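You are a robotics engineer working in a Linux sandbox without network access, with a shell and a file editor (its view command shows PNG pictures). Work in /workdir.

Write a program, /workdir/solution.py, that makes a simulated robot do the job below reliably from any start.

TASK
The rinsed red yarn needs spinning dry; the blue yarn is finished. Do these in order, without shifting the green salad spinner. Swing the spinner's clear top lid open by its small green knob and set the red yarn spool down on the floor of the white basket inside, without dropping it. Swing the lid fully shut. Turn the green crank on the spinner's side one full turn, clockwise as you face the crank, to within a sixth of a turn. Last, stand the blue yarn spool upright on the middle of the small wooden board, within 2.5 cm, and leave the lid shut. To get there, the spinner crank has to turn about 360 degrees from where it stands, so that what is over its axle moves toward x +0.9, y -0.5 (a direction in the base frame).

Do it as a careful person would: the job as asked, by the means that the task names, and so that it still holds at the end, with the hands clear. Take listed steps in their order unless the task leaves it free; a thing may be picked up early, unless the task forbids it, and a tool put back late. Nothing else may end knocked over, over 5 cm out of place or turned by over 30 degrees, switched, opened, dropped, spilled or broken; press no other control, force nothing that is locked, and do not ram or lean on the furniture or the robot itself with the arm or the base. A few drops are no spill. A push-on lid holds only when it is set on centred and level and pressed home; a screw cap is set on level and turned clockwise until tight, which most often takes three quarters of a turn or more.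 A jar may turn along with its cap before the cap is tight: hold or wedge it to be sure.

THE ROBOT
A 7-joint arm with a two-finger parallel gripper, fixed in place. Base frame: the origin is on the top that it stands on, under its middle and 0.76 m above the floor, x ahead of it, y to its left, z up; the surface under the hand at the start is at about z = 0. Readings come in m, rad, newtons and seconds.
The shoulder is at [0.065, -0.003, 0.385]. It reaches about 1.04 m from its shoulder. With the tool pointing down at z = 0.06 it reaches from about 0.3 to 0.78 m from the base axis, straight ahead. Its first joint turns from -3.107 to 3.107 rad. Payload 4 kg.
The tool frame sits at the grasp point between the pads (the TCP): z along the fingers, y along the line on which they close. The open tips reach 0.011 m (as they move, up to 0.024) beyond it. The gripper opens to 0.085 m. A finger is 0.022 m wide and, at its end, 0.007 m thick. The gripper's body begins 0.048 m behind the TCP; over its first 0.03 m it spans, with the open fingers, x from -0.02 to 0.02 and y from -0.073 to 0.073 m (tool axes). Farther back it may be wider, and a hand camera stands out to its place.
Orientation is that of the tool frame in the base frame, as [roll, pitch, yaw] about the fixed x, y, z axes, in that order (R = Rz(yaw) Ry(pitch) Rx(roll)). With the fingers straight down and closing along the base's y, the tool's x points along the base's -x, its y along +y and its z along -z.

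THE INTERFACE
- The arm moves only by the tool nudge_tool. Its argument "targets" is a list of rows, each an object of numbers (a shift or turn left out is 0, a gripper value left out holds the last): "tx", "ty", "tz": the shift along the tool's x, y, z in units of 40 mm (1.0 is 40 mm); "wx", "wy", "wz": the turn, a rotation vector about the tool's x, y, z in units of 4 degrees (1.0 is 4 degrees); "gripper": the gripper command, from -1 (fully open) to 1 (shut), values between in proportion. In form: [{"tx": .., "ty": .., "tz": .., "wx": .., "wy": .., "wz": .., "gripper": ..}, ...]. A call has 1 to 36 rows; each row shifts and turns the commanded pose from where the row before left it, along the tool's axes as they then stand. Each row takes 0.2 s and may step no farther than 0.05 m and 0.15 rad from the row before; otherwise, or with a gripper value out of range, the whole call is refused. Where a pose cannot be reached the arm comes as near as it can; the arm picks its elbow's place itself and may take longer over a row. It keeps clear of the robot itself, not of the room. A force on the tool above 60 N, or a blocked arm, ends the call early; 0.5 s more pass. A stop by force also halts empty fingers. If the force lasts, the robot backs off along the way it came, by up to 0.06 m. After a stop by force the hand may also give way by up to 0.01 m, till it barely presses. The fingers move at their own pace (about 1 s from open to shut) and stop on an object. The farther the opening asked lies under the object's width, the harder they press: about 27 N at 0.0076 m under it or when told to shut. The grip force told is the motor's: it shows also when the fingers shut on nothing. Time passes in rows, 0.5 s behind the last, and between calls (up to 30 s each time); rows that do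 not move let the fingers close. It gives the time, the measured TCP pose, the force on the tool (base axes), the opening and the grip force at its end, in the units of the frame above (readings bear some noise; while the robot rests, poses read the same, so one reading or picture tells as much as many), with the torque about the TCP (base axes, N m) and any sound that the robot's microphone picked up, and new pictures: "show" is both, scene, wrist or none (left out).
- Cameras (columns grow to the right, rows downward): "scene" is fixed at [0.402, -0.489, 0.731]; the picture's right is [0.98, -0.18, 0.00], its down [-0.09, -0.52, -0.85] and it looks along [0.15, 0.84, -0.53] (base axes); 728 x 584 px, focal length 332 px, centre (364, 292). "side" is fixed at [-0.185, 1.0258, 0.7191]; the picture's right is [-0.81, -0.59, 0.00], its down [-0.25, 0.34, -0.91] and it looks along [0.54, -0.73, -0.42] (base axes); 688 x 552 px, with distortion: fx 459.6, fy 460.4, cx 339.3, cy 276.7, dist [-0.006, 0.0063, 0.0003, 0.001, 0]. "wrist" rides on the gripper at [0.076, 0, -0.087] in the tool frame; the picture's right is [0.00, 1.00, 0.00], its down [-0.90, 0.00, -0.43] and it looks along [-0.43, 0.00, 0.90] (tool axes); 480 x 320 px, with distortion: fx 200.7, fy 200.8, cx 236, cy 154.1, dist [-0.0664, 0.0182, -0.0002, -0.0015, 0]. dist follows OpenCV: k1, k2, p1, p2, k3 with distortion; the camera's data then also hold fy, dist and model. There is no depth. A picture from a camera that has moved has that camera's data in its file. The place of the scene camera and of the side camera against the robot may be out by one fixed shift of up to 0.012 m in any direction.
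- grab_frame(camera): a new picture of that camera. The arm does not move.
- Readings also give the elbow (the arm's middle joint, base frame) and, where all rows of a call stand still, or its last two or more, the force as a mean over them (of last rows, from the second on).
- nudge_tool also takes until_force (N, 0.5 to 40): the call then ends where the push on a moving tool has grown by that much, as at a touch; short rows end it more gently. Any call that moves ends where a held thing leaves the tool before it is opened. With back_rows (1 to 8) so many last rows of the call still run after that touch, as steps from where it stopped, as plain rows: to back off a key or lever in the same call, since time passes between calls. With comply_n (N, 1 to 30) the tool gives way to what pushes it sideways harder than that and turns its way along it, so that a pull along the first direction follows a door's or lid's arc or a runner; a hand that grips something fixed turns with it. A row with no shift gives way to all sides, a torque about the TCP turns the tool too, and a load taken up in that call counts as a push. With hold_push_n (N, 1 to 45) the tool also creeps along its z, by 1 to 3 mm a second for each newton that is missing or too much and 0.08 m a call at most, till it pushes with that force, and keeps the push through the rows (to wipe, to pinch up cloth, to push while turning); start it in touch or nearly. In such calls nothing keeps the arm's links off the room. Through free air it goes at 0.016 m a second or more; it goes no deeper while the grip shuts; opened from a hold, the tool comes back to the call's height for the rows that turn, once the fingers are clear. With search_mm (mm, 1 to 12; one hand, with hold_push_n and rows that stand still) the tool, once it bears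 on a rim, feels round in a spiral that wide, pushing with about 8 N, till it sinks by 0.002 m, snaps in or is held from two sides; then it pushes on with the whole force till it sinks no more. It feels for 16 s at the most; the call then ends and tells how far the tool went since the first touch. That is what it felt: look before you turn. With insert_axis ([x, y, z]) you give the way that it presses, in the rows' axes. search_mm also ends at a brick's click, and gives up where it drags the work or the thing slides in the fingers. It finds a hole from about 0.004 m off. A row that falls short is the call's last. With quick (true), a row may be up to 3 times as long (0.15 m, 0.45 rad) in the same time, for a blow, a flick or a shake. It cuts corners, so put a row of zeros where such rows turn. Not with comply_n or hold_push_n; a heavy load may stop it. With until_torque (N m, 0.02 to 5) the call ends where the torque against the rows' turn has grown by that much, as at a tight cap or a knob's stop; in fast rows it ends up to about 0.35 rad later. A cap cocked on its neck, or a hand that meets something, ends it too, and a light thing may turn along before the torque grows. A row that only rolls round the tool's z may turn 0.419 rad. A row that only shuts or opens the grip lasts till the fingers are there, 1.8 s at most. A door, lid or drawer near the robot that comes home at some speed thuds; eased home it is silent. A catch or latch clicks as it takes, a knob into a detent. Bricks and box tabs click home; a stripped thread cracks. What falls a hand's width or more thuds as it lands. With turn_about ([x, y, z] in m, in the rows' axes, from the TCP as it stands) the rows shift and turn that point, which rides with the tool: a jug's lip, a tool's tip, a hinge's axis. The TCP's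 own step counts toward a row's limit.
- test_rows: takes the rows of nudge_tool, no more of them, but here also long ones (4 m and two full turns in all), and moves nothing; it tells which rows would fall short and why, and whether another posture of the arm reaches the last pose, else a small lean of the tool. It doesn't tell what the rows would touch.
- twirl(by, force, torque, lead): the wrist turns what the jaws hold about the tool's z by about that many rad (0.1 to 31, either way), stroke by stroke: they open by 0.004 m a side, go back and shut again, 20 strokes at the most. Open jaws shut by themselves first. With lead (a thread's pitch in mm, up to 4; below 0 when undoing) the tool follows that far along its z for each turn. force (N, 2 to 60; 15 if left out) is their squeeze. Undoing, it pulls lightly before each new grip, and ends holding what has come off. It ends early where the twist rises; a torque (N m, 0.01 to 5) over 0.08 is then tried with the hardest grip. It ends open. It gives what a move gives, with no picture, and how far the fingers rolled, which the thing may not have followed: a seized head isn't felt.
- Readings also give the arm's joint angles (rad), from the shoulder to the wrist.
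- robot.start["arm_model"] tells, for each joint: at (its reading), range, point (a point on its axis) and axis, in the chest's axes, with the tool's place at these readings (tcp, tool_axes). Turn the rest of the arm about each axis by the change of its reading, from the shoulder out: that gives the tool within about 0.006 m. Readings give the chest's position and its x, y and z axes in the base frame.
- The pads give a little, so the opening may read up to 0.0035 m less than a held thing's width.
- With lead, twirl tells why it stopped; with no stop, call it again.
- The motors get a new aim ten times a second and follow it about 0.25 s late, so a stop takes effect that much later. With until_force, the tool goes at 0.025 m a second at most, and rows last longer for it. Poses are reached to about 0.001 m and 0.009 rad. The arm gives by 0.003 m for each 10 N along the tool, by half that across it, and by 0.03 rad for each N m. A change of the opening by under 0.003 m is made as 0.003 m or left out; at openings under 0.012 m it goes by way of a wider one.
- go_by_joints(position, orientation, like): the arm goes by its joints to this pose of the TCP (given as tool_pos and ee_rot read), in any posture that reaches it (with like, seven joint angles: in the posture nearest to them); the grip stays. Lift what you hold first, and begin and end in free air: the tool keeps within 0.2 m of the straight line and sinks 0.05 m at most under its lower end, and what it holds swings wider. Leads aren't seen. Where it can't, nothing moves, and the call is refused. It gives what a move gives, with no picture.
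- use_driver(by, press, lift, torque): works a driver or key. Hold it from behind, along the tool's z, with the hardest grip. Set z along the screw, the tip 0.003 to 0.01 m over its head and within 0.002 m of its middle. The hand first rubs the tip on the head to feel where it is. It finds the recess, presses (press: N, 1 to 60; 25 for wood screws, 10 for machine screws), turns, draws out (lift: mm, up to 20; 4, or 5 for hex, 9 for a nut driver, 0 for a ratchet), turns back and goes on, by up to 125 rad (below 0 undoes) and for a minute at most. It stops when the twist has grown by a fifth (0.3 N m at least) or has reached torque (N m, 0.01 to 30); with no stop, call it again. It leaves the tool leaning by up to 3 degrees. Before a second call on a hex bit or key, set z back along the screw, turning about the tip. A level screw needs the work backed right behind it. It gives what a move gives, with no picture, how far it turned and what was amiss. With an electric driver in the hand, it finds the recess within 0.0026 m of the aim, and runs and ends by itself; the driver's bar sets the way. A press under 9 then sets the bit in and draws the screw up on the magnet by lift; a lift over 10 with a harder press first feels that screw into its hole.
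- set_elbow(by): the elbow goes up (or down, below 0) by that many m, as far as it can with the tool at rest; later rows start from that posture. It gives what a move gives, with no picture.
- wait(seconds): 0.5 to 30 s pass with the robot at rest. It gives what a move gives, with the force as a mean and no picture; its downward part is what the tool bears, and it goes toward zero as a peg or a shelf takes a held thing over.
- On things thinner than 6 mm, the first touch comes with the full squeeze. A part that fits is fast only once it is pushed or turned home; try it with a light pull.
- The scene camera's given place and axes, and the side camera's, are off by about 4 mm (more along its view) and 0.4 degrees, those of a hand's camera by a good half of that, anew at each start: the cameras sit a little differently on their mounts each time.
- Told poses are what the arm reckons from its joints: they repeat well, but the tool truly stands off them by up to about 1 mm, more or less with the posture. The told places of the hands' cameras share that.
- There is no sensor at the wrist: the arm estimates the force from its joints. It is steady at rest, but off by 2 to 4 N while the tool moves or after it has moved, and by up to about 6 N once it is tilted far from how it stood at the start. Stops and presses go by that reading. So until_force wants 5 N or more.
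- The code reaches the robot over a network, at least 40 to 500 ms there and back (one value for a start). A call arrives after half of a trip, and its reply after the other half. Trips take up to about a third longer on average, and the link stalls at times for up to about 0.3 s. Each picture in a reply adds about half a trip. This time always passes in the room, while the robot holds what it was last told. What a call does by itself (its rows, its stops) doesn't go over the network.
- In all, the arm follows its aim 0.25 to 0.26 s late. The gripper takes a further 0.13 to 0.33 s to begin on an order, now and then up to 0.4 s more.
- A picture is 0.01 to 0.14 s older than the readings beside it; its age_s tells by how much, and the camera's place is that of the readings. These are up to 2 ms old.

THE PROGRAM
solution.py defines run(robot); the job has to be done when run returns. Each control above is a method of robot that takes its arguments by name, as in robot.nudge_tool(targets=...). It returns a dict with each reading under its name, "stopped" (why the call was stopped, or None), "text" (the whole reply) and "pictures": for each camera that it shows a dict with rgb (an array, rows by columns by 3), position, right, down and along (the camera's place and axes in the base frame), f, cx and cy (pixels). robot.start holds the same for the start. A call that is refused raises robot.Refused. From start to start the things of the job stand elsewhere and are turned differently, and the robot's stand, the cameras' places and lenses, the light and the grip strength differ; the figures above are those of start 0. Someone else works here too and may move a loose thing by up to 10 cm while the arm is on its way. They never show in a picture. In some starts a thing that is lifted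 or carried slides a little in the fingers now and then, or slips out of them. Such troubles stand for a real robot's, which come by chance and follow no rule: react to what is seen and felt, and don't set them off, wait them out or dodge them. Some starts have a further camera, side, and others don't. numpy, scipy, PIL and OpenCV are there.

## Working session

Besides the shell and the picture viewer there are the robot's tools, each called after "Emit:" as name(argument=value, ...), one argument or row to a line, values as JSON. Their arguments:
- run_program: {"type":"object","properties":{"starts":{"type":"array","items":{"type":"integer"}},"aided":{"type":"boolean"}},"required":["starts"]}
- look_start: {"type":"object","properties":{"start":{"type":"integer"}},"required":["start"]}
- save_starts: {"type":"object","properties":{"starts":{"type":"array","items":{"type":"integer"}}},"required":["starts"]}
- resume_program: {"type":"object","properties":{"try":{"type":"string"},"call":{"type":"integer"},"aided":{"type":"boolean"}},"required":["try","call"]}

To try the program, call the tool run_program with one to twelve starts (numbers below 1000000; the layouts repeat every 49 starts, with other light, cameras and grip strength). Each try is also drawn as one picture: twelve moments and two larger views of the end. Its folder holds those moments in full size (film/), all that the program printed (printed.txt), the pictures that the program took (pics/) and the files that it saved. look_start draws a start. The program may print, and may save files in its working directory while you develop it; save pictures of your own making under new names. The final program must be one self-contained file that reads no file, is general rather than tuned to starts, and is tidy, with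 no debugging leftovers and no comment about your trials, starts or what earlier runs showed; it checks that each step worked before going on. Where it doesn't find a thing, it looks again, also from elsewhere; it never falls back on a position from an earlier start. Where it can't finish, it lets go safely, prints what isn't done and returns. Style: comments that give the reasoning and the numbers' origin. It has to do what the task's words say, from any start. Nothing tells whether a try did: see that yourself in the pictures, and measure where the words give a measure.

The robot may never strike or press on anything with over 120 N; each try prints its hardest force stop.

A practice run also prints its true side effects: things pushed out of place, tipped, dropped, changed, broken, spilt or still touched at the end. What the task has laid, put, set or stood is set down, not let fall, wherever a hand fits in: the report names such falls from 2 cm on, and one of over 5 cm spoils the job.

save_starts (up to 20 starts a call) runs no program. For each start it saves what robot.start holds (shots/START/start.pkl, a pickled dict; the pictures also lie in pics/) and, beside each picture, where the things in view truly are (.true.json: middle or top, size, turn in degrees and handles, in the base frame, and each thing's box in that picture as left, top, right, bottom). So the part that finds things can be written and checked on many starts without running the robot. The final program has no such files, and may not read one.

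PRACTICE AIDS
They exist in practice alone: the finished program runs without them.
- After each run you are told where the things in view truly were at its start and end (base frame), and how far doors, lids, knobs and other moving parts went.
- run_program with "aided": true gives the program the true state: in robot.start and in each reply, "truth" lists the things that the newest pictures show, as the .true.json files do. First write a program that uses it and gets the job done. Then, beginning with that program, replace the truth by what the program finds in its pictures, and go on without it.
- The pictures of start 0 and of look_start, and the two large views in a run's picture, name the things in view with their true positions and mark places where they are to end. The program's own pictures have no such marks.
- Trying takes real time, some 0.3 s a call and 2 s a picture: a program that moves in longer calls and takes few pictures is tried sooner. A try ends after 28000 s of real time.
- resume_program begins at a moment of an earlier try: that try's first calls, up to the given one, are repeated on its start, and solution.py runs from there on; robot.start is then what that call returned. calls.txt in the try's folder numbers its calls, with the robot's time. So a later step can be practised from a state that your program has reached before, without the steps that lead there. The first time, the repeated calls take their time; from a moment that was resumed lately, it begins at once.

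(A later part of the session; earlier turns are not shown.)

```bash
cd /workdir && ls && wc -l src/*.py && ls runs/037_start20121 runs/037_start20121/pics && cat runs/037_start20121/log.txt | head -80
```

```text
__pycache__
build.sh
common.py
dev
mont.py
old
pics
runs
shots
solution.py
src
start0
tab.py
  185 src/p1_head.py
  327 src/p2_plan.py
  246 src/p3_ways.py
   69 src/p4_hand.py
  143 src/p5_eyes.py
  198 src/p6_find.py
  308 src/p7_job.py
 1476 total
runs/037_start20121:
calls.txt
film
film.png
log.txt
pics
printed.txt
shots.pkl
solution.py

runs/037_start20121/pics:
000_scene.json
000_scene.png
000_side.json
000_side.png
000_wrist.json
000_wrist.png
001_scene.json
001_scene.png
002_wrist.json
002_wrist.png
007_scene.json
007_scene.png
008_wrist.json
008_wrist.png
017_scene.json
017_scene.png
018_wrist.json
018_wrist.png
026_scene.json
026_scene.png
027_wrist.json
027_wrist.png
037_scene.json
037_scene.png
038_wrist.json
038_wrist.png
044_scene.json
044_scene.png
045_wrist.json
045_wrist.png
051_scene.json
051_scene.png
052_wrist.json
052_wrist.png
057_scene.json
057_scene.png
058_wrist.json
058_wrist.png
062_scene.json
062_scene.png
063_wrist.json
063_wrist.png
073_scene.json
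073_scene.png
074_wrist.json
074_wrist.png
079_scene.json
079_scene.png
080_wrist.json
080_wrist.png
090_scene.json
090_scene.png
091_wrist.json
091_wrist.png
092_scene.json
092_scene.png
093_wrist.json
093_wrist.png
103_scene.json
103_scene.png
104_wrist.json
104_wrist.png
110_scene.json
110_scene.png
111_wrist.json
111_wrist.png
115_scene.json
115_scene.png
116_wrist.json
116_wrist.png
124_scene.json
124_scene.png
125_wrist.json
125_wrist.png
130_scene.json
130_scene.png
131_wrist.json
131_wrist.png
140_scene.json
140_scene.png
141_wrist.json
141_wrist.png
151_scene.json
151_scene.png
152_wrist.json
152_wrist.png
155_scene.json
155_scene.png
156_wrist.json
156_wrist.png
164_scene.json
164_scene.png
165_wrist.json
165_wrist.png
166_scene.json
166_scene.png
167_wrist.json
167_wrist.png
174_scene.json
174_scene.png
175_wrist.json
175_wrist.png
179_scene.json
179_scene.png
180_wrist.json
180_wrist.png
185_scene.json
185_scene.png
186_wrist.json
186_wrist.png
191_scene.json
191_scene.png
192_wrist.json
192_wrist.png
196_scene.json
196_scene.png
197_wrist.json
197_wrist.png
206_scene.json
206_scene.png
207_wrist.json
207_wrist.png
213_scene.json
213_scene.png
214_wrist.json
214_wrist.png
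217_scene.json
217_scene.png
218_wrist.json
218_wrist.png
226_scene.json
226_scene.png
227_wrist.json
227_wrist.png
228_scene.json
228_scene.png
229_wrist.json
229_wrist.png
235_scene.json
235_scene.png
236_wrist.json
236_wrist.png
241_scene.json
241_scene.png
242_wrist.json
242_wrist.png
246_scene.json
246_scene.png
247_wrist.json
247_wrist.png
257_scene.json
257_scene.png
258_wrist.json
258_wrist.png
263_scene.json
263_scene.png
264_wrist.json
264_wrist.png
268_scene.json
268_scene.png
269_wrist.json
269_wrist.png
277_scene.json
277_scene.png
278_wrist.json
278_wrist.png
282_scene.json
282_scene.png
283_wrist.json
283_wrist.png
291_scene.json
291_scene.png
292_wrist.json
292_wrist.png
293_scene.json
293_scene.png
294_wrist.json
294_wrist.png
302_scene.json
302_scene.png
303_wrist.json
303_wrist.png
308_scene.json
308_scene.png
309_wrist.json
309_wrist.png
316_scene.json
316_scene.png
317_wrist.json
317_wrist.png
322_scene.json
322_scene.png
323_wrist.json
323_wrist.png
327_scene.json
327_scene.png
328_wrist.json
328_wrist.png
332_scene.json
332_scene.png
333_wrist.json
333_wrist.png
342_scene.json
342_scene.png
343_wrist.json
343_wrist.png
347_scene.json
347_scene.png
348_wrist.json
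348_wrist.png
356_scene.json
356_scene.png
357_wrist.json
357_wrist.png
0  start 0 t 0.0 [0.3712, 0.0634, 0.581] F [0.0, 0.0, 0.0] op 0.0853 0.1 q [2.1, -0.375, 1.311, 1.29, 0.387, 1.927, 2.475] elb 0.000  
   fit spinner OK 2 [ 0.3324  0.3409 -0.004 ] yaw -37.2 tilt 0 d 33.5 lid 0.0 crank -0.7 bo 35/36 hi 35/39 ge 25/35 kn 34/34 ha 38/38 {'scene': array([-9. , 13.5,  0.9, -0.4, -0.1, -0.1]), 'wrist': array([-0.2,  1. , -0.7, -0.1, -0. , -0. ])}
   fit board NO 2 [ 0.9061  0.6336 -0.004 ] yaw 147.4 tilt 0 d 1.6  bo 5/60 
   fit red spool OK 2 [0.1477 0.6331 0.041 ] yaw -78.9 tilt 0 d 9.2  to 19/28 fo 7/7 ya 34/35 
   fit blue spool NO 2 [0.1484 0.6336 0.041 ] yaw -150.9 tilt 0 d 9.2  to 12/32 fo 3/6 ya 0/35 
3 survey/viewpoints/travel go_by 0 t 12.1 [0.4177, 0.0439, 0.5535] F [-2.2, 0.0, -0.1] op 0.0853 0.1 q [2.044, -0.412, 1.314, 1.381, 0.48, 1.754, 2.456] elb 0.009  
4 survey/viewpoints/travel go_by 0 t 14.2 [0.3771, 0.175, 0.4915] F [-0.2, -0.6, -1.6] op 0.0853 0.1 q [1.932, -0.384, 0.925, 1.801, 0.534, 1.293, 2.389] elb 0.009  
5 survey/viewpoints/travel go_by 0 t 16.3 [0.2605, 0.267, 0.4242] F [0.1, 0.3, -0.7] op 0.0853 0.0 q [1.911, -0.41, 0.552, 2.208, 0.641, 0.88, 2.272] elb 0.001  
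   fit spinner OK 4 [ 0.3338  0.3441 -0.0011] yaw -37.2 tilt 0 d 4.6 lid 0.0 crank -1.4 bo 72/72 hi 65/68 ge 37/55 kn 81/81 ha 73/73 {'scene': array([-9.8,  9.9,  3.6, -0.4, -0.1, -0.2]), 'wrist': array([ 3.4,  2.5, -2. , -0.1, -0. ,  0.1])}
8 survey/viewpoints/travel go_by 0 t 22.2 [0.4417, -0.0328, 0.4608] F [0.8, 1.9, -0.4] op 0.0853 0.1 q [1.325, -0.354, 0.935, 1.937, 0.634, 1.101, 2.082] elb 0.004  
9 survey/viewpoints/travel go_by 0 t 24.6 [0.2575, -0.3705, 0.5002] F [-0.6, 0.2, -1.0] op 0.0853 0.1 q [0.782, -0.318, 1.33, 1.66, 0.649, 1.347, 1.876] elb 0.002  
10 survey/viewpoints/travel go_by 0 t 26.4 [0.4016, -0.2826, 0.5262] F [-2.2, 0.2, 0.4] op 0.0853 0.1 q [0.567, 0.066, 0.998, 1.593, 0.459, 1.223, 1.703] elb 0.001  
11 survey/viewpoints/travel go_by 0 t 28.2 [0.5286, -0.1933, 0.4073] F [-3.6, -0.7, -0.1] op 0.0853 0.1 q [0.393, 0.436, 0.693, 1.536, 0.284, 1.098, 1.518] elb 0.001  
12 survey/viewpoints/travel go_by 0 t 30.3 [0.5084, 0.0275, 0.2946] F [-2.6, -1.7, -0.2] op 0.0853 0.1 q [0.152, 0.627, 0.19, 1.388, -0.124, 1.41, 1.328] elb 0.001  
13 survey/viewpoints/travel go_by 0 t 32.6 [0.4572, 0.2163, 0.3634] F [-5.6, -1.5, -0.8] op 0.0853 0.1 q [-0.091, 0.824, -0.314, 1.229, -0.527, 1.728, 1.14] elb 0.002  
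   fit spinner OK 6 [ 0.3328  0.3449 -0.001 ] yaw -37.3 tilt 0 d 1.3 lid 0.0 crank -1.1 bo 117/118 hi 121/124 ge 58/104 kn 117/117 ha 133/133 {'scene': array([-11.3,  10.2,   3.4,  -0.4,  -0. ,  -0.1]), 'wrist': array([ 5.6,  3.4, -2.7, -0. , -0.1, -0.1])}
16 survey/viewpoints/travel go_by 0 t 37.3 [0.366, 0.3675, 0.3526] F [-5.4, -0.6, 0.4] op 0.0853 0.1 q [0.314, 0.812, -0.403, 1.169, -0.377, 1.639, 0.576] elb 0.002  
17 survey/viewpoints/travel go_by 0 t 39.8 [0.2207, 0.4869, 0.3514] F [-5.3, 0.8, 0.2] op 0.0853 0.0 q [0.733, 0.796, -0.466, 1.105, -0.239, 1.559, 0.017] elb 0.001  
18 survey/viewpoints/travel go_by 0 t 42.2 [0.0273, 0.5532, 0.3607] F [-4.4, 0.3, 1.1] op 0.0853 0.1 q [1.148, 0.78, -0.532, 1.047, -0.105, 1.473, -0.541] elb 0.003  
19 survey/viewpoints/travel go_by 0 t 44.3 [0.1115, 0.4616, 0.3247] F [-2.5, 0.8, -1.0] op 0.0853 0.0 q [1.309, 0.744, -0.442, 1.164, 0.335, 1.665, -0.74] elb 0.003  
20 survey/viewpoints/travel go_by 0 t 46.5 [0.2027, 0.4198, 0.3843] F [-0.1, 0.4, -2.0] op 0.0853 0.1 q [1.47, 0.7, -0.349, 1.297, 0.773, 1.841, -0.948] elb 0.005  
   fit spinner OK 8 [ 0.3328  0.3448 -0.0007] yaw -37.1 tilt 0 d 0.3 lid 0.0 crank -0.8 bo 159/160 hi 151/154 ge 69/120 kn 154/154 ha 154/154 {'scene': array([-9.4,  9.9,  3.7, -0.3, -0.1, -0.1]), 'wrist': array([ 4.9,  3.5, -2.9, -0. , -0. , -0.1])}
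23 survey/viewpoints/travel go_by 0 t 52.0 [0.3872, 0.4341, 0.3705] F [1.1, -1.2, -1.1] op 0.0853 0.1 q [1.248, 0.698, -0.192, 1.328, 0.929, 1.517, -1.115] elb 0.006  
24 survey/viewpoints/travel go_by 0 t 53.8 [0.5694, 0.3853, 0.3798] F [-0.8, 0.5, -2.6] op 0.0853 0.0 q [0.995, 0.703, -0.093, 1.358, 1.114, 1.213, -1.299] elb 0.002  
25 survey/viewpoints/travel go_by 0 t 57.9 [0.5572, 0.153, 0.2655] F [-3.2, -1.0, -1.2] op 0.0853 0.1 q [0.49, 0.716, -0.173, 1.438, 0.658, 1.241, -0.208] elb 0.005  
26 survey/viewpoints/travel go_by 0 t 61.9 [0.4767, 0.0436, 0.2161] F [-3.0, 0.7, -0.7] op 0.0853 0.1 q [0.016, 0.737, -0.211, 1.511, 0.183, 1.267, 0.887] elb 0.004  
27 survey/viewpoints/travel go_by 0 t 65.9 [0.4553, 0.0058, 0.2336] F [-2.8, -1.7, 1.1] op 0.0853 0.1 q [-0.443, 0.747, -0.216, 1.59, -0.312, 1.29, 2.014] elb 0.003  
28 survey/viewpoints/travel go_by 0 t 68.4 [0.3952, 0.1196, 0.3214] F [-4.3, -1.1, -1.4] op 0.0853 0.2 q [-0.67, 0.824, -0.44, 1.85, -0.702, 1.391, 2.595] elb 0.007  
   fit spinner OK 10 [ 0.3328  0.3447 -0.0004] yaw -37.1 tilt 0 d 0.3 lid 0.0 crank -0.6 bo 211/215 hi 183/188 ge 96/164 kn 192/193 ha 202/202 {'scene': array([-8.8, 10. ,  3.6, -0.3, -0.2, -0.1]), 'wrist': array([ 4.6,  3.8, -3.2, -0. , -0. , -0.1])}
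   fit board NO 10 [ 0.9178  0.5335 -0.0004] yaw -171.4 tilt 0 d 16.7  bo 53/255 
31 survey/inspect/lookouts/travel go_by 0 t 79.5 [0.5051, 0.0917, 0.3723] F [-1.2, -0.5, -0.3] op 0.0853 0.0 q [-0.435, 0.583, -0.279, 1.51, -0.599, 1.414, 1.67] elb 0.002  
32 survey/inspect/lookouts/travel go_by 0 t 83.0 [0.5816, 0.0969, 0.5391] F [-2.6, -1.5, -1.0] op 0.0853 0.1 q [-0.216, 0.339, -0.145, 1.183, -0.489, 1.415, 0.747] elb 0.000  
33 survey/inspect/lookouts/travel go_by 0 t 86.0 [0.466, 0.0009, 0.7357] F [-0.9, 0.9, -0.9] op 0.0853 0.1 q [-0.054, -0.002, -0.045, 0.902, -0.01, 1.695, 0.007] elb 0.001  
   fit spinner OK 2 [ 0.3327  0.3447 -0.0004] yaw -37.2 tilt 0 d 0.1 lid -0.3 crank -1.8 bo 40/40 hi 34/34 ge 24/30 kn 17/23 ha 34/34 
   fit board OK 2 [ 0.1846  0.8243 -0.0004] yaw -94.6 tilt 0 d 13.7  bo 29/30 
   fit red spool OK 2 [0.1491 0.6337 0.0446] yaw -78.9 tilt 0 d 1.4  to 12/12 fo 0/0 ya 18/21 
   fit blue spool NO 2 [0.9776 0.1453 0.0296] yaw -85.3 tilt 90 d 1.0  to 1/29 fo 0/3 ya 0/40 
36 survey/inspect/close_by/viewpoints/travel go_by 0 t 93.3 [0.6249, 0.103, 0.66] F [0.1, -0.4, -1.1] op 0.0853 0.1 q [0.056, 0.26, -0.063, 0.92, -0.129, 1.356, -0.674] elb 0.001  
37 survey/inspect/close_by/viewpoints/travel go_by 0 t 96.5 [0.573, 0.4974, 0.4493] F [-0.5, -0.6, -1.2] op 0.0853 0.0 q [0.635, 0.681, -0.058, 0.871, -0.234, 1.147, -1.45] elb 0.002  
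38 survey/inspect/close_by/viewpoints/travel go_by 0 t 99.6 [0.2228, 0.7507, 0.1884] F [-2.5, -0.3, 1.7] op 0.0853 0.0 q [1.222, 1.107, -0.019, 0.805, -0.375, 0.956, -2.217] elb 0.002  
   fit spinner OK 2 [ 0.333   0.3449 -0.0004] yaw -37.4 tilt 0 d 0.4 lid -0.2 crank -1.5 bo 36/36 hi 13/13 ge 12/17 kn 15/15 ha 21/21 
   fit board OK 2 [ 0.1861  0.825  -0.0004] yaw -96.0 tilt 0 d 1.6  bo 89/89 
   fit red spool OK 2 [0.1513 0.6349 0.0446] yaw -78.9 tilt 0 d 4.0  to 43/43 fo 4/5 ya 26/27 
   fit blue spool NO 2 [0.2002 0.8069 0.0416] yaw -137.6 tilt 90 d 4.3  to 7/28 fo 5/14 ya 3/56 
   fit red spool OK 10 [0.1494 0.6365 0.0446] yaw -78.9 tilt 0 d 2.4  to 79/79 fo 7/7 ya 131/137 
   fit blue spool NO 10 [0.1492 0.6353 0.0446] yaw 25.7 tilt 0 d 7.0  to 79/79 fo 11/11 ya 0/137 
41 survey/inspect/lookouts/travel go_by 0 t 118.1 [0.6239, 0.4115, 0.4559] F [-0.9, -0.5, -0.9] op 0.0853 0.1 q [0.618, 0.661, 0.077, 0.841, -0.159, 1.227, -1.056] elb 0.003  
42 survey/inspect/lookouts/travel go_by 0 t 122.3 [0.5836, -0.0873, 0.6774] F [-0.2, -0.1, -3.2] op 0.0853 0.0 q [-0.002, 0.222, 0.157, 0.866, 0.054, 1.515, 0.099] elb 0.003  
43 survey/inspect/lookouts/travel go_by 0 t 123.9 [0.4653, 0.0017, 0.7355] F [-1.0, 1.5, -2.0] op 0.0853 0.0 q [0.08, -0.005, 0.079, 0.906, 0.002, 1.698, -0.005] elb 0.001  
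   fit spinner OK 2 [ 0.3327  0.3448 -0.0004] yaw -37.2 tilt 0 d 0.3 lid -0.3 crank -1.7 bo 40/40 hi 33/34 ge 24/31 kn 16/23 ha 34/34 
   fit board OK 2 [ 0.1838  0.8238 -0.0004] yaw -96.4 tilt 0 d 2.6  bo 21/24 
   fit red spool OK 2 [0.1502 0.6368 0.0446] yaw -78.9 tilt 0 d 0.8  to 11/11 fo 0/0 ya 18/21 
   fit blue spool NO 2 [0.9769 0.2293 0.0296] yaw 97.5 tilt 90 d 2.9  to 0/1 fo 5/29 ya 0/34 
46 survey/inspect/lookouts/travel go_by 0 t 129.9 [0.3276, -0.0299, 0.7553] F [-0.6, 1.5, -1.3] op 0.0853 0.0 q [0.555, -0.394, 0.414, 1.124, 0.063, 1.728, 0.075] elb 0.004  
47 survey/inspect/lookouts/travel go_by 0 t 132.0 [0.342, 0.2919, 0.7354] F [-0.5, -0.4, -0.6] op 0.0853 0.1 q [0.75, 0.002, -0.044, 0.899, -0.007, 1.7, 0.007] elb 0.000  
   fit spinner OK 2 [ 0.3329  0.3448 -0.0004] yaw -37.2 tilt 0 d 0.2 lid -0.3 crank -1.7 bo 35/36 hi 25/25 ge 12/17 kn 27/27 ha 31/32 
   fit board OK 2 [ 0.1855  0.8261 -0.0004] yaw -96.1 tilt 0 d 1.3  bo 50/50 
   fit red spool OK 2 [0.1509 0.6353 0.0446] yaw -78.9 tilt 0 d 1.9  to 28/28 fo 0/0 ya 26/28 
   fit blue spool NO 2 [-0.1716  0.2717  0.0296] yaw 99.7 tilt 90 d 3.9  to 7/16 fo 8/30 ya 0/32 
50 survey/inspect/lookouts/travel go_by 0 t 139.3 [0.2847, 0.0389, 0.9081] F [-1.5, -0.4, -2.5] op 0.0853 0.0 q [0.672, -0.503, 0.265, 0.929, -0.016, 1.566, 0.834] elb 0.003  
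51 survey/inspect/lookouts/travel go_by 0 t 142.7 [0.4108, -0.2276, 0.8701] F [-0.4, 0.0, -1.6] op 0.0853 0.1 q [0.438, -0.298, 0.827, 0.963, -0.052, 1.318, -0.038] elb 0.003  
52 survey/inspect/lookouts/travel go_by 0 t 144.9 [0.439, -0.3888, 0.8067] F [-2.1, 0.2, -2.3] op 0.0853 0.0 q [0.058, 0.112, 0.702, 0.92, 0.417, 1.244, -0.182] elb 0.002  
53 survey/inspect/lookouts/travel go_by 0 t 147.0 [0.4082, -0.563, 0.7443] F [-4.7, 1.5, -1.3] op 0.0853 0.1 q [-0.262, 0.525, 0.67, 0.888, 0.848, 1.15, -0.305] elb 0.001  
54 survey/inspect/lookouts/travel go_by 0 t 149.2 [0.4126, -0.5092, 0.6147] F [-2.9, -0.9, -0.3] op 0.0853 0.1 q [-0.483, 0.417, 0.363, 0.944, 0.431, 1.304, -0.049] elb 0.002  
55 survey/inspect/lookouts/travel go_by 0 t 151.3 [0.4563, -0.3754, 0.5801] F [-1.5, 1.4, -1.5] op 0.0853 0.1 q [-0.682, 0.302, 0.094, 1.009, -0.002, 1.447, 0.218] elb 0.005  
56 survey/inspect/lookouts/travel go_by 0 t 152.9 [0.3435, -0.2898, 0.7358] F [-0.6, -0.2, -0.8] op 0.0853 0.1 q [-0.731, -0.007, 0.066, 0.909, 0.0, 1.693, -0.005] elb 0.002  
   fit spinner OK 2 [ 0.3331  0.345  -0.0004] yaw -37.4 tilt 0 d 0.3 lid -0.3 crank -1.5 bo 48/50 hi 14/14 ge 10/17 kn 15/15 ha 21/21 
   fit board NO 2 [ 0.1859  0.8262 -0.0004] yaw -96.1 tilt 0 d 0.4  bo 6/8 
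   fit red spool OK 2 [0.1511 0.6358 0.0446] yaw -78.9 tilt 0 d 0.5  to 11/11 fo 0/0 ya 18/20 
   fit blue spool NO 2 [0.9361 0.4282 0.0296] yaw 90.9 tilt 90 d 4.0  to 0/0 fo 6/30 ya 0/30 
59 survey/inspect/viewpoints/travel go_by 0 t 157.6 [0.4319, -0.2937, 0.6993] F [-1.8, 0.3, -0.9] op 0.0853 0.1 q [-0.719, 0.129, 0.063, 0.89, -0.161, 1.614, 0.005] elb 0.002  
60 survey/inspect/viewpoints/travel go_by 0 t 159.7 [0.4448, -0.1249, 0.5593] F [0.4, -0.2, -0.2] op 0.0853 0.0 q [-0.696, 0.168, -0.056, 1.279, -0.438, 1.679, 0.389] elb 0.001  
61 survey/inspect/viewpoints/travel go_by 0 t 161.7 [0.3832, 0.0462, 0.5082] F [-2.0, -0.7, -0.5] op 0.0853 0.0 q [-0.735, 0.213, -0.255, 1.663, -0.698, 1.744, 0.754] elb 0.001  
   fit spinner OK 2 [ 0.333   0.3452 -0.0004] yaw -37.2 tilt 0 d 0.2 lid -0.2 crank -1.2 bo 53/54 hi 33/34 ge 22/37 kn 30/30 ha 45/45 
   fit board OK 2 [ 0.1846  0.8273 -0.0004] yaw -96.0 tilt 0 d 1.4  bo 25/25 
   fit red spool OK 2 [0.151  0.6358 0.0446] yaw -78.9 tilt 0 d 0.5  to 11/11 fo 0/0 ya 19/20 
   fit blue spool NO 2 [-0.1859  0.2109  0.0296] yaw 53.1 tilt 90 d 3.4  to 6/25 fo 0/0 ya 0/39 
64 survey/inspect/viewpoints/travel go_by 0 t 169.5 [0.4637, -0.1097, 0.4442] F [0.8, 0.0, -1.7] op 0.0853 0.0 q [-0.684, 0.227, -0.028, 1.621, -0.55, 1.365, -0.11] elb 0.001  
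65 survey/inspect/viewpoints/travel go_by 0 t 172.8 [0.4852, -0.3052, 0.4393] F [1.0, 0.9, -0.2] op 0.0853 0.0 q [-0.607, 0.243, 0.223, 1.578, -0.394, 0.993, -0.97] elb 0.000  
66 survey/inspect/viewpoints/travel go_by 0 t 174.8 [0.3347, -0.2803, 0.4403] F [-0.5, -0.4, -0.1] op 0.0853 0.2 q [-0.284, 0.045, 0.52, 1.728, 0.003, 1.173, -1.278] elb 0.003  
```

```bash
cd /workdir && cat src/p1_head.py src/p2*.py
```

```text
"""Salad spinner job: open the lid, load the red spool, shut, crank once, shelve the blue spool.

The things are found by fitting their known shapes to outlines in the pictures.  The spinner
slides under a push of 2 to 4 N, which is less than the arm can feel, so every motion is planned
against a model of the arm and of the table, and each step is checked before the next begins.
Lengths are in m, angles in rad, and poses are 4 x 4 matrices (or arrays of them).
"""
import contextlib
import itertools
from collections import namedtuple

import cv2
import numpy as np
from scipy.ndimage import map_coordinates
from scipy.optimize import least_squares
from scipy.sparse.csgraph import dijkstra
from scipy.spatial.transform import Rotation

X, Y, Z = np.eye(3)
DEG = np.pi / 180
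RANDOM = np.random.default_rng(0)       # shared, so that a search that is repeated tries new ways

# The spinner in its own frame: origin on the table under its axis, x towards the crank, y towards
# the hinge.  All sizes of things are those of their outlines in the pictures.
WALL_RADIUS, RIM_HEIGHT, LID_TOP = 0.128, 0.243, 0.250
BASKET_RADIUS, BASKET_FLOOR = 0.098, 0.119
HINGE = np.array([0.0, 0.1355, 0.244])
KNOB_END, KNOB_RADIUS, KNOB_LENGTH = np.array([0.0, -0.0895, 0.274]), 0.013, 0.024
AXLE = np.array([0.0, 0.0, 0.094])
HANDLE_END, HANDLE_RADIUS, HANDLE_LENGTH = np.array([0.217, 0.0, 0.029]), 0.011, 0.062
SPOOL_RADIUS, SPOOL_HALF, YARN_RADIUS, FLANGE = 0.030, 0.045, 0.027, 0.006
BOARD_HALF, BOARD_TOP = (0.090, 0.055), 0.012
FULL_OPENING = 0.085


class Setback(Exception):
    """An attempt at a step has failed; the message says how."""


class NoRoom(Setback):
    """No way has been found for the arm; it has not moved."""


def need(condition, otherwise):
    if not condition:
        raise Setback(otherwise)


# ----------------------------------------------------------------------------------- geometry

def norm(v):
    return np.sqrt(np.einsum("...i,...i", v, v))


def shift(vector):
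    pose = np.zeros(np.shape(vector)[:-1] + (4, 4)) + np.eye(4)
    pose[..., :3, 3] = vector
    return pose


def slide(axis, length):
    return shift(np.multiply.outer(length, axis))


def cross_matrix(axis):
    return np.pad(np.cross(np.eye(3), axis), (0, 1))


def turn(axis, angle):
    cross, angle = cross_matrix(axis), np.asarray(angle, float)[..., None, None]
    return np.eye(4) + np.sin(angle) * cross + (1 - np.cos(angle)) * (cross @ cross)


# Fingers straight down, closing along y, camera towards -x.
DOWN = turn(Y, np.pi)


def twist(six):
    """The pose given by a shift and a rotation vector."""
    pose = shift(six[..., :3])
    pose[..., :3, :3] = Rotation.from_rotvec(six[..., 3:]).as_matrix()
    return pose


def between(first, second):
    """The shift and rotation vector that lead from one pose to another, in the first's axes."""
    step = np.linalg.inv(first) @ second
    return np.concatenate([origin(step), Rotation.from_matrix(step[..., :3, :3]).as_rotvec()], -1)


def near(first, second, length, angle):
    miss = between(first, second)
    return norm(miss[:3]) < length and norm(miss[3:]) < angle


def line(first, second, count):
    return first @ twist(np.linspace(0, 1, count)[:, None] * between(first, second))


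def tool_pose(reply):
    return twist(np.r_[reply["tool_pos"], Rotation.from_euler("xyz", reply["ee_rot"]).as_rotvec()])


def camera_pose(picture):
    pose = shift(picture["position"])
    pose[:3, :3] = np.transpose([picture[axis] for axis in ("right", "down", "along")])
    return pose


def origin(pose):
    return pose[..., :3, 3]


def place(pose, points):
    return points @ np.swapaxes(pose[..., :3, :3], -1, -2) + origin(pose)[..., None, :]


def local(pose, points):
    return (points - origin(pose)[..., None, :]) @ pose[..., :3, :3]


def swing(pivot, angle):
    """Lid and crank both turn about the spinner's -x: the lid opens, the crank goes clockwise."""
    return shift(pivot) @ turn(-X, angle) @ shift(-pivot)


def knob_pose(angle):
    """Knob and handle have their origin at their free end, and z out along their axis."""
    return swing(HINGE, angle) @ shift(KNOB_END)


def handle_pose(angle):
    return swing(AXLE, angle) @ shift(HANDLE_END) @ turn(Y, 90 * DEG)


def ring(radius, z, count=24):
    angle = np.linspace(0, 2 * np.pi, count, endpoint=False)
    return np.stack([radius * np.cos(angle), radius * np.sin(angle), np.full(count, z)], 1)


def cylinder(radius, bottom, top):
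    return np.vstack([ring(radius, bottom), ring(radius, top)])


def box(xs, ys, zs):
    return np.array(list(itertools.product(xs, ys, zs)), float)


def outside(*excess):
    """Signed distance from a box or cylinder, given how far a point exceeds each of its bounds."""
    deepest = np.maximum.reduce(excess)
    return np.where(deepest < 0, deepest, np.sqrt(sum(np.maximum(e, 0) ** 2 for e in excess)))


def past(value, low, high):
    return abs(value - (low + high) / 2) - (high - low) / 2


def from_box(p, *spans):
    return outside(*(past(p[..., i], *span) for i, span in enumerate(spans)))


def from_cylinder(p, radius, bottom, top):
    return outside(norm(p[..., :2]) - radius, past(p[..., 2], bottom, top))


def search(cost, low, high, count=1500, widest=np.inf):
    """The parameters within bounds with the least cost, and that cost.

    It tries count random samples, then ever closer ones round the best so far, from a tenth of
    each range or of widest on.  Cauchy's steps let single parameters leap while the others stay.
    """
    low, high = np.array(low, float), np.array(high, float)
    samples = RANDOM.uniform(low, high, (count, len(low)))
    kept, costs = np.empty((0, len(low))), np.empty(0)
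    for spread in np.geomspace(0.1, 0.004, 11):
        batches = np.array_split(samples, 1 + len(samples) // 1000)
        costs = np.concatenate([costs] + [cost(*batch.T[..., None]) for batch in batches])
        kept = np.vstack([kept, samples])
        order = costs.argsort()[:int(600 * spread)]
        kept, costs = kept[order], costs[order]
        samples = RANDOM.choice(kept, min(count // 12, 1000))
        steps = spread * np.minimum(high - low, widest) * RANDOM.standard_cauchy(samples.shape)
        samples = (samples + steps).clip(low, high)
    return kept[0], costs[0]
# ------------------------------------------------------------------- model of the arm and table

def finger_tip(opening):
    """How far the tips reach past the TCP: they swing on links 0.0575 long as they close."""
    return 0.011 + np.sqrt(0.0575 ** 2 - (0.037 - (FULL_OPENING - opening) / 2) ** 2) - 0.044


def hand_spheres(opening):
    """Spheres (x, y, z, radius) in the tool frame that cover the hand, as the pictures show it."""
    face, tip = opening / 2, finger_tip(opening)
    inner, outer = np.array([face + 0.007, tip - 0.044]), np.array([face + 0.026, tip - 0.051])
    root, knuckle = np.array([0.013, -0.078]), np.array([0.060, -0.080])
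    # The inner link is 0.039 wide and tapers towards the pad; the outer ones are 0.027 wide.
    links = ((0.009, *inner), (0.011, *(inner + root) / 2),
             (0.005, *outer), (0.006, *(outer + knuckle) / 2), (0.006, *knuckle))
    finger = np.array([(x, face + 0.0065, tip - back, 0.0065) for back in (0.006, 0.018, 0.031)
                       for x in (-0.005, 0.005)]
                      + [(side * x, y, z, 0.009) for x, y, z in links for side in (-1, 1)])
    body = ([(0, y, -0.068, 0.020) for y in (-0.01, 0.01)]                      # palm
            + [(0, y, -0.090, 0.021) for y in (-0.025, 0.025)]
            + [(x, 0, -0.115, 0.015) for x in (-0.025, 0.025)]
            + [(0, 0, z, 0.043) for z in (-0.14, -0.175, -0.21)]                # wrist
            + [(-0.046, 0, z, 0.019) for z in (-0.096, -0.118)]                 # box on the back
            + [(0.085, 0, -0.104, 0.025), (0.052, 0, -0.122, 0.012)]            # camera, stalk
            + [(0.070, y, -0.163, 0.023) for y in (-0.028, 0, 0.028)])          # sensor housing
    return np.vstack([finger, finger * [1, -1, 1, 1], body])


class Arm:
    """The arm's kinematics, and how its controller shares a motion among the seven joints."""

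    # The limits lie inside the real ones, and keep off the stretched elbow and the straight wrist,
    # where joints race.
    LOW = np.array([-2.6, -1.2, -2.4, 0.17, -2.85, 0.15, -2.92])
    HIGH = np.array([2.6, 2.1, 2.4, 2.48, 2.85, 2.0, 2.92])
    # At each bending joint the two links lie side by side.  Spheres that cover them, as the
    # pictures show: the joint, mm on along the arm, mm aside along the joint's axis, the radius.
    LINKS = np.array([
        (1, -1, 35, 55), (1, 0, -35, 55), (1, 50, -38, 48), (1, 100, -25, 48), (1, 155, -8, 50),
        (1, 210, 0, 50), (3, -155, -8, 50), (3, -100, -25, 48), (3, -50, -38, 48), (3, -1, -35, 55),
        (3, 0, 35, 55), (3, 55, 38, 44), (3, 105, 25, 42), (3, 155, 8, 42), (3, 205, 0, 42),
        (5, -55, -12, 42), (5, -1, -20, 45), (5, 0, 20, 45), (5, 55, 12, 42)])
    LEVER = np.array([0.7, 0.7, 0.3, 0.5, 0.25, 0.35, 0.12])       # m that the hand goes per rad

    def __init__(self, start):
        model = start["arm_model"]
        self.at, self.tool = np.array(model["at"]), tool_pose(start)
        self.stops = np.transpose(model["range"])
        self.points = np.array(model["point"]) + start["chest position"]
        self.axes = np.array(model["axis"]) / norm(model["axis"])[:, None]
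        crosses = [cross_matrix(axis) for axis in self.axes]
        self.twists = shift(self.points) @ crosses @ shift(-self.points)
        self.shoulder = np.array([*self.points[0, :2], self.points[1, 2]])
        self.lengths = norm(np.diff([*self.points[1::2], origin(self.tool)], axis=0))
        joint, (along, aside, self.radii) = self.LINKS[:, 0], self.LINKS[:, 1:].T / 1000
        self.link = joint - (along < 0)
        # The rolling joints' axes lie along the links, and point back to the base.
        self.centres = (self.points[joint] + aside[:, None] * self.axes[joint]
                        - along[:, None] * self.axes[np.where(along < 0, joint - 1, joint + 1)])

    def moves(self, q):
        """How each link has moved from where it was at the start."""
        angle, twists = (q - self.at)[..., None, None], self.twists
        moves = np.eye(4) + np.sin(angle) * twists + (1 - np.cos(angle)) * (twists @ twists)
        for joint in range(1, 7):
            moves[..., joint, :, :] = moves[..., joint - 1, :, :] @ moves[..., joint, :, :]
        return moves

    def pose(self, q):
        return self.moves(q)[..., 6, :, :] @ self.tool

    def spheres(self, q, opening):
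        """Spheres (x, y, z, radius) that cover the links and the hand."""
        moves, hand = self.moves(q), hand_spheres(opening)
        links = place(moves[..., self.link, :, :], self.centres[:, None])[..., 0, :]
        points = np.concatenate([links, place(moves[..., 6, :, :] @ self.tool, hand[:, :3])], -2)
        radii = np.r_[self.radii, hand[:, 3]]
        return np.concatenate([points, radii[:, None] + 0 * points[..., :1]], -1)

    def from_mount(self, points):
        """Distances from the robot's fixed parts, placed from the shoulder as the pictures show."""
        p = points - self.shoulder
        return {"plate": from_box(p, (-0.15, 0.06), (-0.135, 0.215), (-0.307, -0.285)),
                "mast": np.minimum(from_cylinder(p - [-0.11, 0.165, 0], 0.025, -0.3, 0.5),
                                   from_box(p, (-0.11, -0.02), (0.105, 0.225), (0.44, 0.535))),
                "column": from_cylinder(p, 0.07, -0.4, 0.07)}

    def step(self, q, goal):
        """Like the controller, goes towards the goal by the least motion of the joints."""
        moves = self.moves(q)
        tool = moves[..., 6, :, :] @ self.tool
        axes = (moves[..., :3, :3] @ self.axes[..., None])[..., 0]
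        arms = origin(tool)[..., None, :] - place(moves, self.points[:, None])[..., 0, :]
        rates = np.concatenate([np.cross(axes, arms), axes], -1)
        askew = np.cross(tool[..., :3, :3], goal[..., :3, :3], axis=-2).sum(-1) / 2
        miss = np.concatenate([origin(goal) - origin(tool), askew], -1)
        damped = np.swapaxes(rates, -1, -2) @ rates + 1e-5 * np.eye(6)
        return q + np.clip((rates @ np.linalg.solve(damped, miss[..., None]))[..., 0], -0.6, 0.6)

    def follow(self, q, poses):
        """The postures through which rows along these poses (... x steps x 4 x 4) lead."""
        way = []
        for goal in np.moveaxis(poses, -3, 0):
            q = self.step(self.step(q, goal), goal)
            # Out of reach, the elbow's angle goes on below zero, so that the search can find back.
            way.append(q - np.eye(7)[3] * self.overreach(goal)[..., None])
        return np.stack(way, -2)

    def wrist(self, pose):
        return origin(pose) - self.lengths[2] * pose[..., :3, 2] - self.shoulder

    def overreach(self, pose):
        return (norm(self.wrist(pose)) > self.lengths[:2].sum()) * 4 * norm(self.wrist(pose))

    def posture(self, pose, q3):
        """Joint angles for tool poses, with the elbow swung aside by joint 3.

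        The closed form leaves out the links' small sideways offsets; follow makes up for them.
        """
        (upper, fore, _), wrist = self.lengths, self.wrist(pose)
        stretch = (norm(wrist) ** 2 - upper ** 2 - fore ** 2) / (2 * upper * fore)
        q4 = np.arccos(np.clip(stretch, -1, np.cos(self.LOW[3])))
        out, radius = fore * np.sin(q4), norm(wrist[..., :2])
        aside = np.arcsin(np.clip(out * np.sin(q3) / radius, -1, 1))
        q1 = np.arctan2(wrist[..., 1], wrist[..., 0]) + aside
        q2 = (np.arctan2(radius * np.cos(aside), wrist[..., 2])
              - np.arctan2(out * np.cos(q3), upper + fore * np.cos(q4)))
        rest = turn(Y, -q4) @ turn(Z, q3) @ turn(Y, -q2) @ turn(Z, -q1) @ pose
        q5 = -np.arctan2(rest[..., 1, 2], rest[..., 0, 2])
        q6 = np.arccos(np.clip(rest[..., 2, 2], -1, 1))
        q7 = np.arctan2(rest[..., 2, 1], rest[..., 2, 0])
        q = np.stack([q1, q2, q3 + 0 * q1, q4, q5, q6, q7], -1)
        return self.follow(q, pose[..., None, :, :])[..., 0, :]


BLOCKED = 100.0
UPRIGHT = np.array([0, 0, 0, 0.3, 0, 0.3, 0])       # just short of straight at elbow and wrist


def tightness(room):
    """Sums what it costs to have this much room: ever more as it runs out, and then BLOCKED."""
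    return np.where(room > 0, -np.log1p(-0.998 / np.exp(abs(room))), BLOCKED * (1 - room)).sum(-1)


def best(cost, what, *bounds):
    """The cheapest free way; where a search finds only a tight one or none, it tries harder."""
    found = []
    for count, enough in ((1500, 4), (7500, 8), (40000, BLOCKED)):
        found.append(search(cost, *zip(*bounds), count))
        choice, total = min(found, key=lambda result: result[1])
        if total < enough:
            return choice
    raise NoRoom(f"the arm has no room to {what}")


class World:
    """What is known to stand on the table, and what it costs the arm to come near it."""

    def __init__(self, arm):
        self.arm = arm
        self.things = {}            # poses of "spinner", "red spool", "blue spool" and "board"
        self.lid = self.crank = 0.0
        self.held = None            # the pose in the hand of a spool that is being carried

    @property
    def spinner(self):
        return self.things["spinner"]

    @property
    def table(self):
        return origin(self.spinner)[2]

    def layout(self):
        """Points that mark where the things are, the lid included."""
        marks = {name: origin(pose) for name, pose in self.things.items()}
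        return {**marks, "lid": origin(self.spinner @ knob_pose(self.lid))}

    def differs(self, layout):
        """Whether anything has moved by more than the pictures' noise could explain."""
        return any(norm(point - layout.get(name, np.inf)) > 0.015
                   for name, point in self.layout().items())

    def resting(self, name, x, y, yaw, lying):
        """Poses of a thing at rest at these places; a spool may be in the basket or on a board."""
        points = np.stack([x, y, self.table + 0 * x], -1)
        if "spool" in name:
            on_board = self.distances(points + 0.005 * Z, self.lid, self.crank).get("board", 1) < 0
            in_basket = norm(points - origin(self.spinner)) < BASKET_RADIUS
            points[..., 2] += (np.where(in_basket, BASKET_FLOOR, BOARD_TOP * on_board)
                               + np.where(lying, SPOOL_RADIUS, SPOOL_HALF))
        return shift(points) @ turn(Z, yaw) @ turn(Y, lying * 90 * DEG)

    def settled(self, name, pose):
        """The pose at rest that is nearest to the given one."""
        lying = abs(pose[2:3, 2]) < 0.7
        heading = pose[:, 2 if lying[0] else 0]
        return self.resting(name, *pose[:2, 3:], np.arctan2(heading[1], heading[0]), lying)[0]

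    def distances(self, points, lid, crank):
        """Signed distances of points (N x M x 3) from each thing and each part of the spinner."""
        found = {}
        for name, pose in self.things.items():
            p = local(pose, points)
            if name == "board":
                found[name] = from_box(p, *((-h, h) for h in BOARD_HALF), (0, BOARD_TOP))
            elif name != "spinner":
                found[name] = from_cylinder(p, SPOOL_RADIUS, -SPOOL_HALF, SPOOL_HALF)
            else:
                on_lid, on_handle = local(swing(HINGE, lid), p), local(handle_pose(crank), p)
                found.update(
                    table=p[..., 2],
                    bowl=np.maximum(from_cylinder(p, WALL_RADIUS, 0, RIM_HEIGHT),
                                    -from_cylinder(p, BASKET_RADIUS, BASKET_FLOOR, 1)),
                    mat=from_box(p, (-0.135, 0.135), (-0.135, 0.135), (0, 0.012)),
                    hinge=from_box(p, (-0.03, 0.03), (0.12, 0.141), (0.2, LID_TOP)),
                    gear=from_box(p, (0.11, 0.141), (-0.025, 0.025), (0.072, 0.114)),
                    lid=from_cylinder(on_lid, WALL_RADIUS, RIM_HEIGHT, LID_TOP),
                    knob=from_cylinder(on_lid - KNOB_END, KNOB_RADIUS, -KNOB_LENGTH, 0),
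                    crank=from_box(on_handle, (-0.077, 0.01), (-0.012, 0.012), (-0.077, -0.063)),
                    handle=from_cylinder(on_handle, HANDLE_RADIUS, -HANDLE_LENGTH, 0))
        return found

    def gaps(self, q, lid, crank, held, opening=FULL_OPENING, skip=None):
        """The room that each thing leaves to the links, and to the hand with what it holds."""
        spheres = self.arm.spheres(q, opening)
        if held is not None:
            rims = np.vstack([ring(SPOOL_RADIUS - 0.006, z, 8) for z in (-0.039, 0, 0.039)])
            rims = np.insert(place(self.arm.pose(q) @ held, rims), 3, 0.007, -1)
            spheres = np.concatenate([spheres, rims], 1)
        points, radii, links = spheres[..., :3], spheres[0, :, 3], len(Arm.LINKS)
        found = {**self.distances(points, lid, crank), **self.arm.from_mount(points)}
        found.pop(skip, None)
        found["column"][:, :links] = 1          # the links grow out of it
        room = np.stack(list(found.values()), 1) - radii
        return room[..., :links].min(-1), room[..., links:].min(-1)

    def cost(self, q, berth=0.007, limits=(Arm.LOW, Arm.HIGH), lid=None, crank=None, held=None,
             **state):
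        """Cost of postures (ways x steps x 7); it rises within berth of things and near limits."""
        cost = tightness(np.minimum(q - limits[0], limits[1] - q) / 0.1)
        # Only ways within the limits are worth the test for collisions; the others rank behind.
        good = np.broadcast_to((cost < BLOCKED).all(-1, keepdims=True), cost.shape)
        if good.any():
            lid = np.broadcast_to(self.lid if lid is None else lid, cost.shape)[good]
            crank = np.broadcast_to(self.crank if crank is None else crank, cost.shape)[good]
            if held is not None:
                held = np.broadcast_to(held, cost.shape + (4, 4))[good]
            links, hand = self.gaps(q[good], lid, crank, held, **state)
            # The real elbow may be 0.02 from the model's, so the links keep farther off.
            cost[good] += tightness(hand / berth) + 3 * tightness(links / (berth + 0.007))
        return np.where(good, cost, cost + 5 * BLOCKED)

    def way_cost(self, q, *legs):
        """Cost of ways from the postures q along legs, each given as (poses, state of things)."""
        total = 0
        for poses, state in legs:
            way = self.arm.follow(q, poses)
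            cost, q = self.cost(way, **state), way[:, -1]
            # With the upper arm upright and joint 3 square, the elbow may pass on either side.
            cost += tightness((np.hypot(np.sin(way[..., 1:2]), np.cos(way[..., 2:3])) - 0.25) / 0.1)
            flips = (abs(np.diff(way, axis=1)) > 0.9).any((1, 2))
            total += (cost.max(1) + cost.mean(1)) / 2 + BLOCKED * (flips | (cost.max(1) > BLOCKED))
        return total

    def roadmap(self, start, goal, opening):
        """Postures from one to another, with straight legs between that give things a wide berth.

        They are picked among random ones.  Only the legs that lie on the shortest way so far are
        tested, until that way consists of tested legs alone.
        """
        def cost(q):
            return self.cost(q[:, None], 0.03, held=self.held, opening=opening)

        # The arm may have come to rest in touch with something, and has to be let out of that.
        limit, lever = BLOCKED + cost(start[None]).max(), self.arm.LEVER
        for count in (40, 100, 200):
            # Each node is the roomiest of a cluster, so that tight spots get their share of nodes.
            clusters = (RANDOM.normal(start + along * (goal - start),
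                                      RANDOM.uniform(0.02, 0.25) / lever.clip(0.4), (20, 7))
                        for along in np.linspace(-0.5, 1.5, count).clip(0, 1))
            nodes = np.array([start, goal, *(q[cost(q).argmin()] for q in clusters)])
            lengths, nearness = norm((nodes[:, None] - nodes) * lever), cost(nodes).clip(0, 3)
            weights, tested = (lengths + 0.05) * (1 + nearness + nearness.T), set()
            while True:
                total, before = dijkstra(weights, indices=1, return_predecessors=True)
                if np.isinf(total[0]):
                    break
                path = [0]
                while path[-1] != 1:
                    path.append(before[path[-1]])
                untested = set(zip(path, path[1:])) - tested
                if not untested:
                    return nodes[path]
                for i, j in untested:
                    leg = cost(np.linspace(nodes[i], nodes[j], 3 + int(lengths[i, j] / 0.015)))
                    # Squared, a short but tight pass outweighs a long way round.
                    factor = 1 + 3 * np.mean(leg ** 2) if leg.max() < limit else np.inf
                    weights[i, j] = weights[j, i] = (lengths[i, j] + 0.05) * factor
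                    tested.update([(i, j), (j, i)])
        raise NoRoom("there is no free way for the arm")

    def unfolding(self, start, opening):
        """Postures that lead the arm clear of what is near, then upright, then round to the front.

        Upright, the wrist can be bent over to its other side, and the arm passes above the mast.
        """
        def corners(*offsets):
            clear = start + np.pad(np.hstack(offsets), ((0, 0), (0, 3)))
            upright = np.where(np.arange(7) % 2, UPRIGHT, clear)
            return np.stack([start + 0 * clear, clear, upright, UPRIGHT + 0 * clear], 1)

        def cost(*offsets):
            # The first few steps are left out, as the arm may begin in touch with something.
            q = corners(*offsets)
            way = np.hstack([np.linspace(q[:, i], q[:, i + 1], 12, axis=1) for i in range(3)])
            steps = self.cost(way[:, 3:], 0.03, self.arm.stops, held=self.held, opening=opening)
            return steps.max(1) + norm(np.hstack(offsets))

        return corners(*best(cost, "stand upright", *[(-0.5, 0.5)] * 4)[:, None, None])[0]

    def route(self, start, goal, opening):
        """Postures from one to another; a twisted or hemmed-in arm goes by way of standing up."""
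        if np.all((start > Arm.LOW - 0.15) & (start < Arm.HIGH + 0.15)):
            with contextlib.suppress(NoRoom):
                return self.roadmap(start, goal, opening)
        rising = self.unfolding(start, opening)
        return np.vstack([rising[:-1], self.roadmap(rising[-1], goal, opening)])
```

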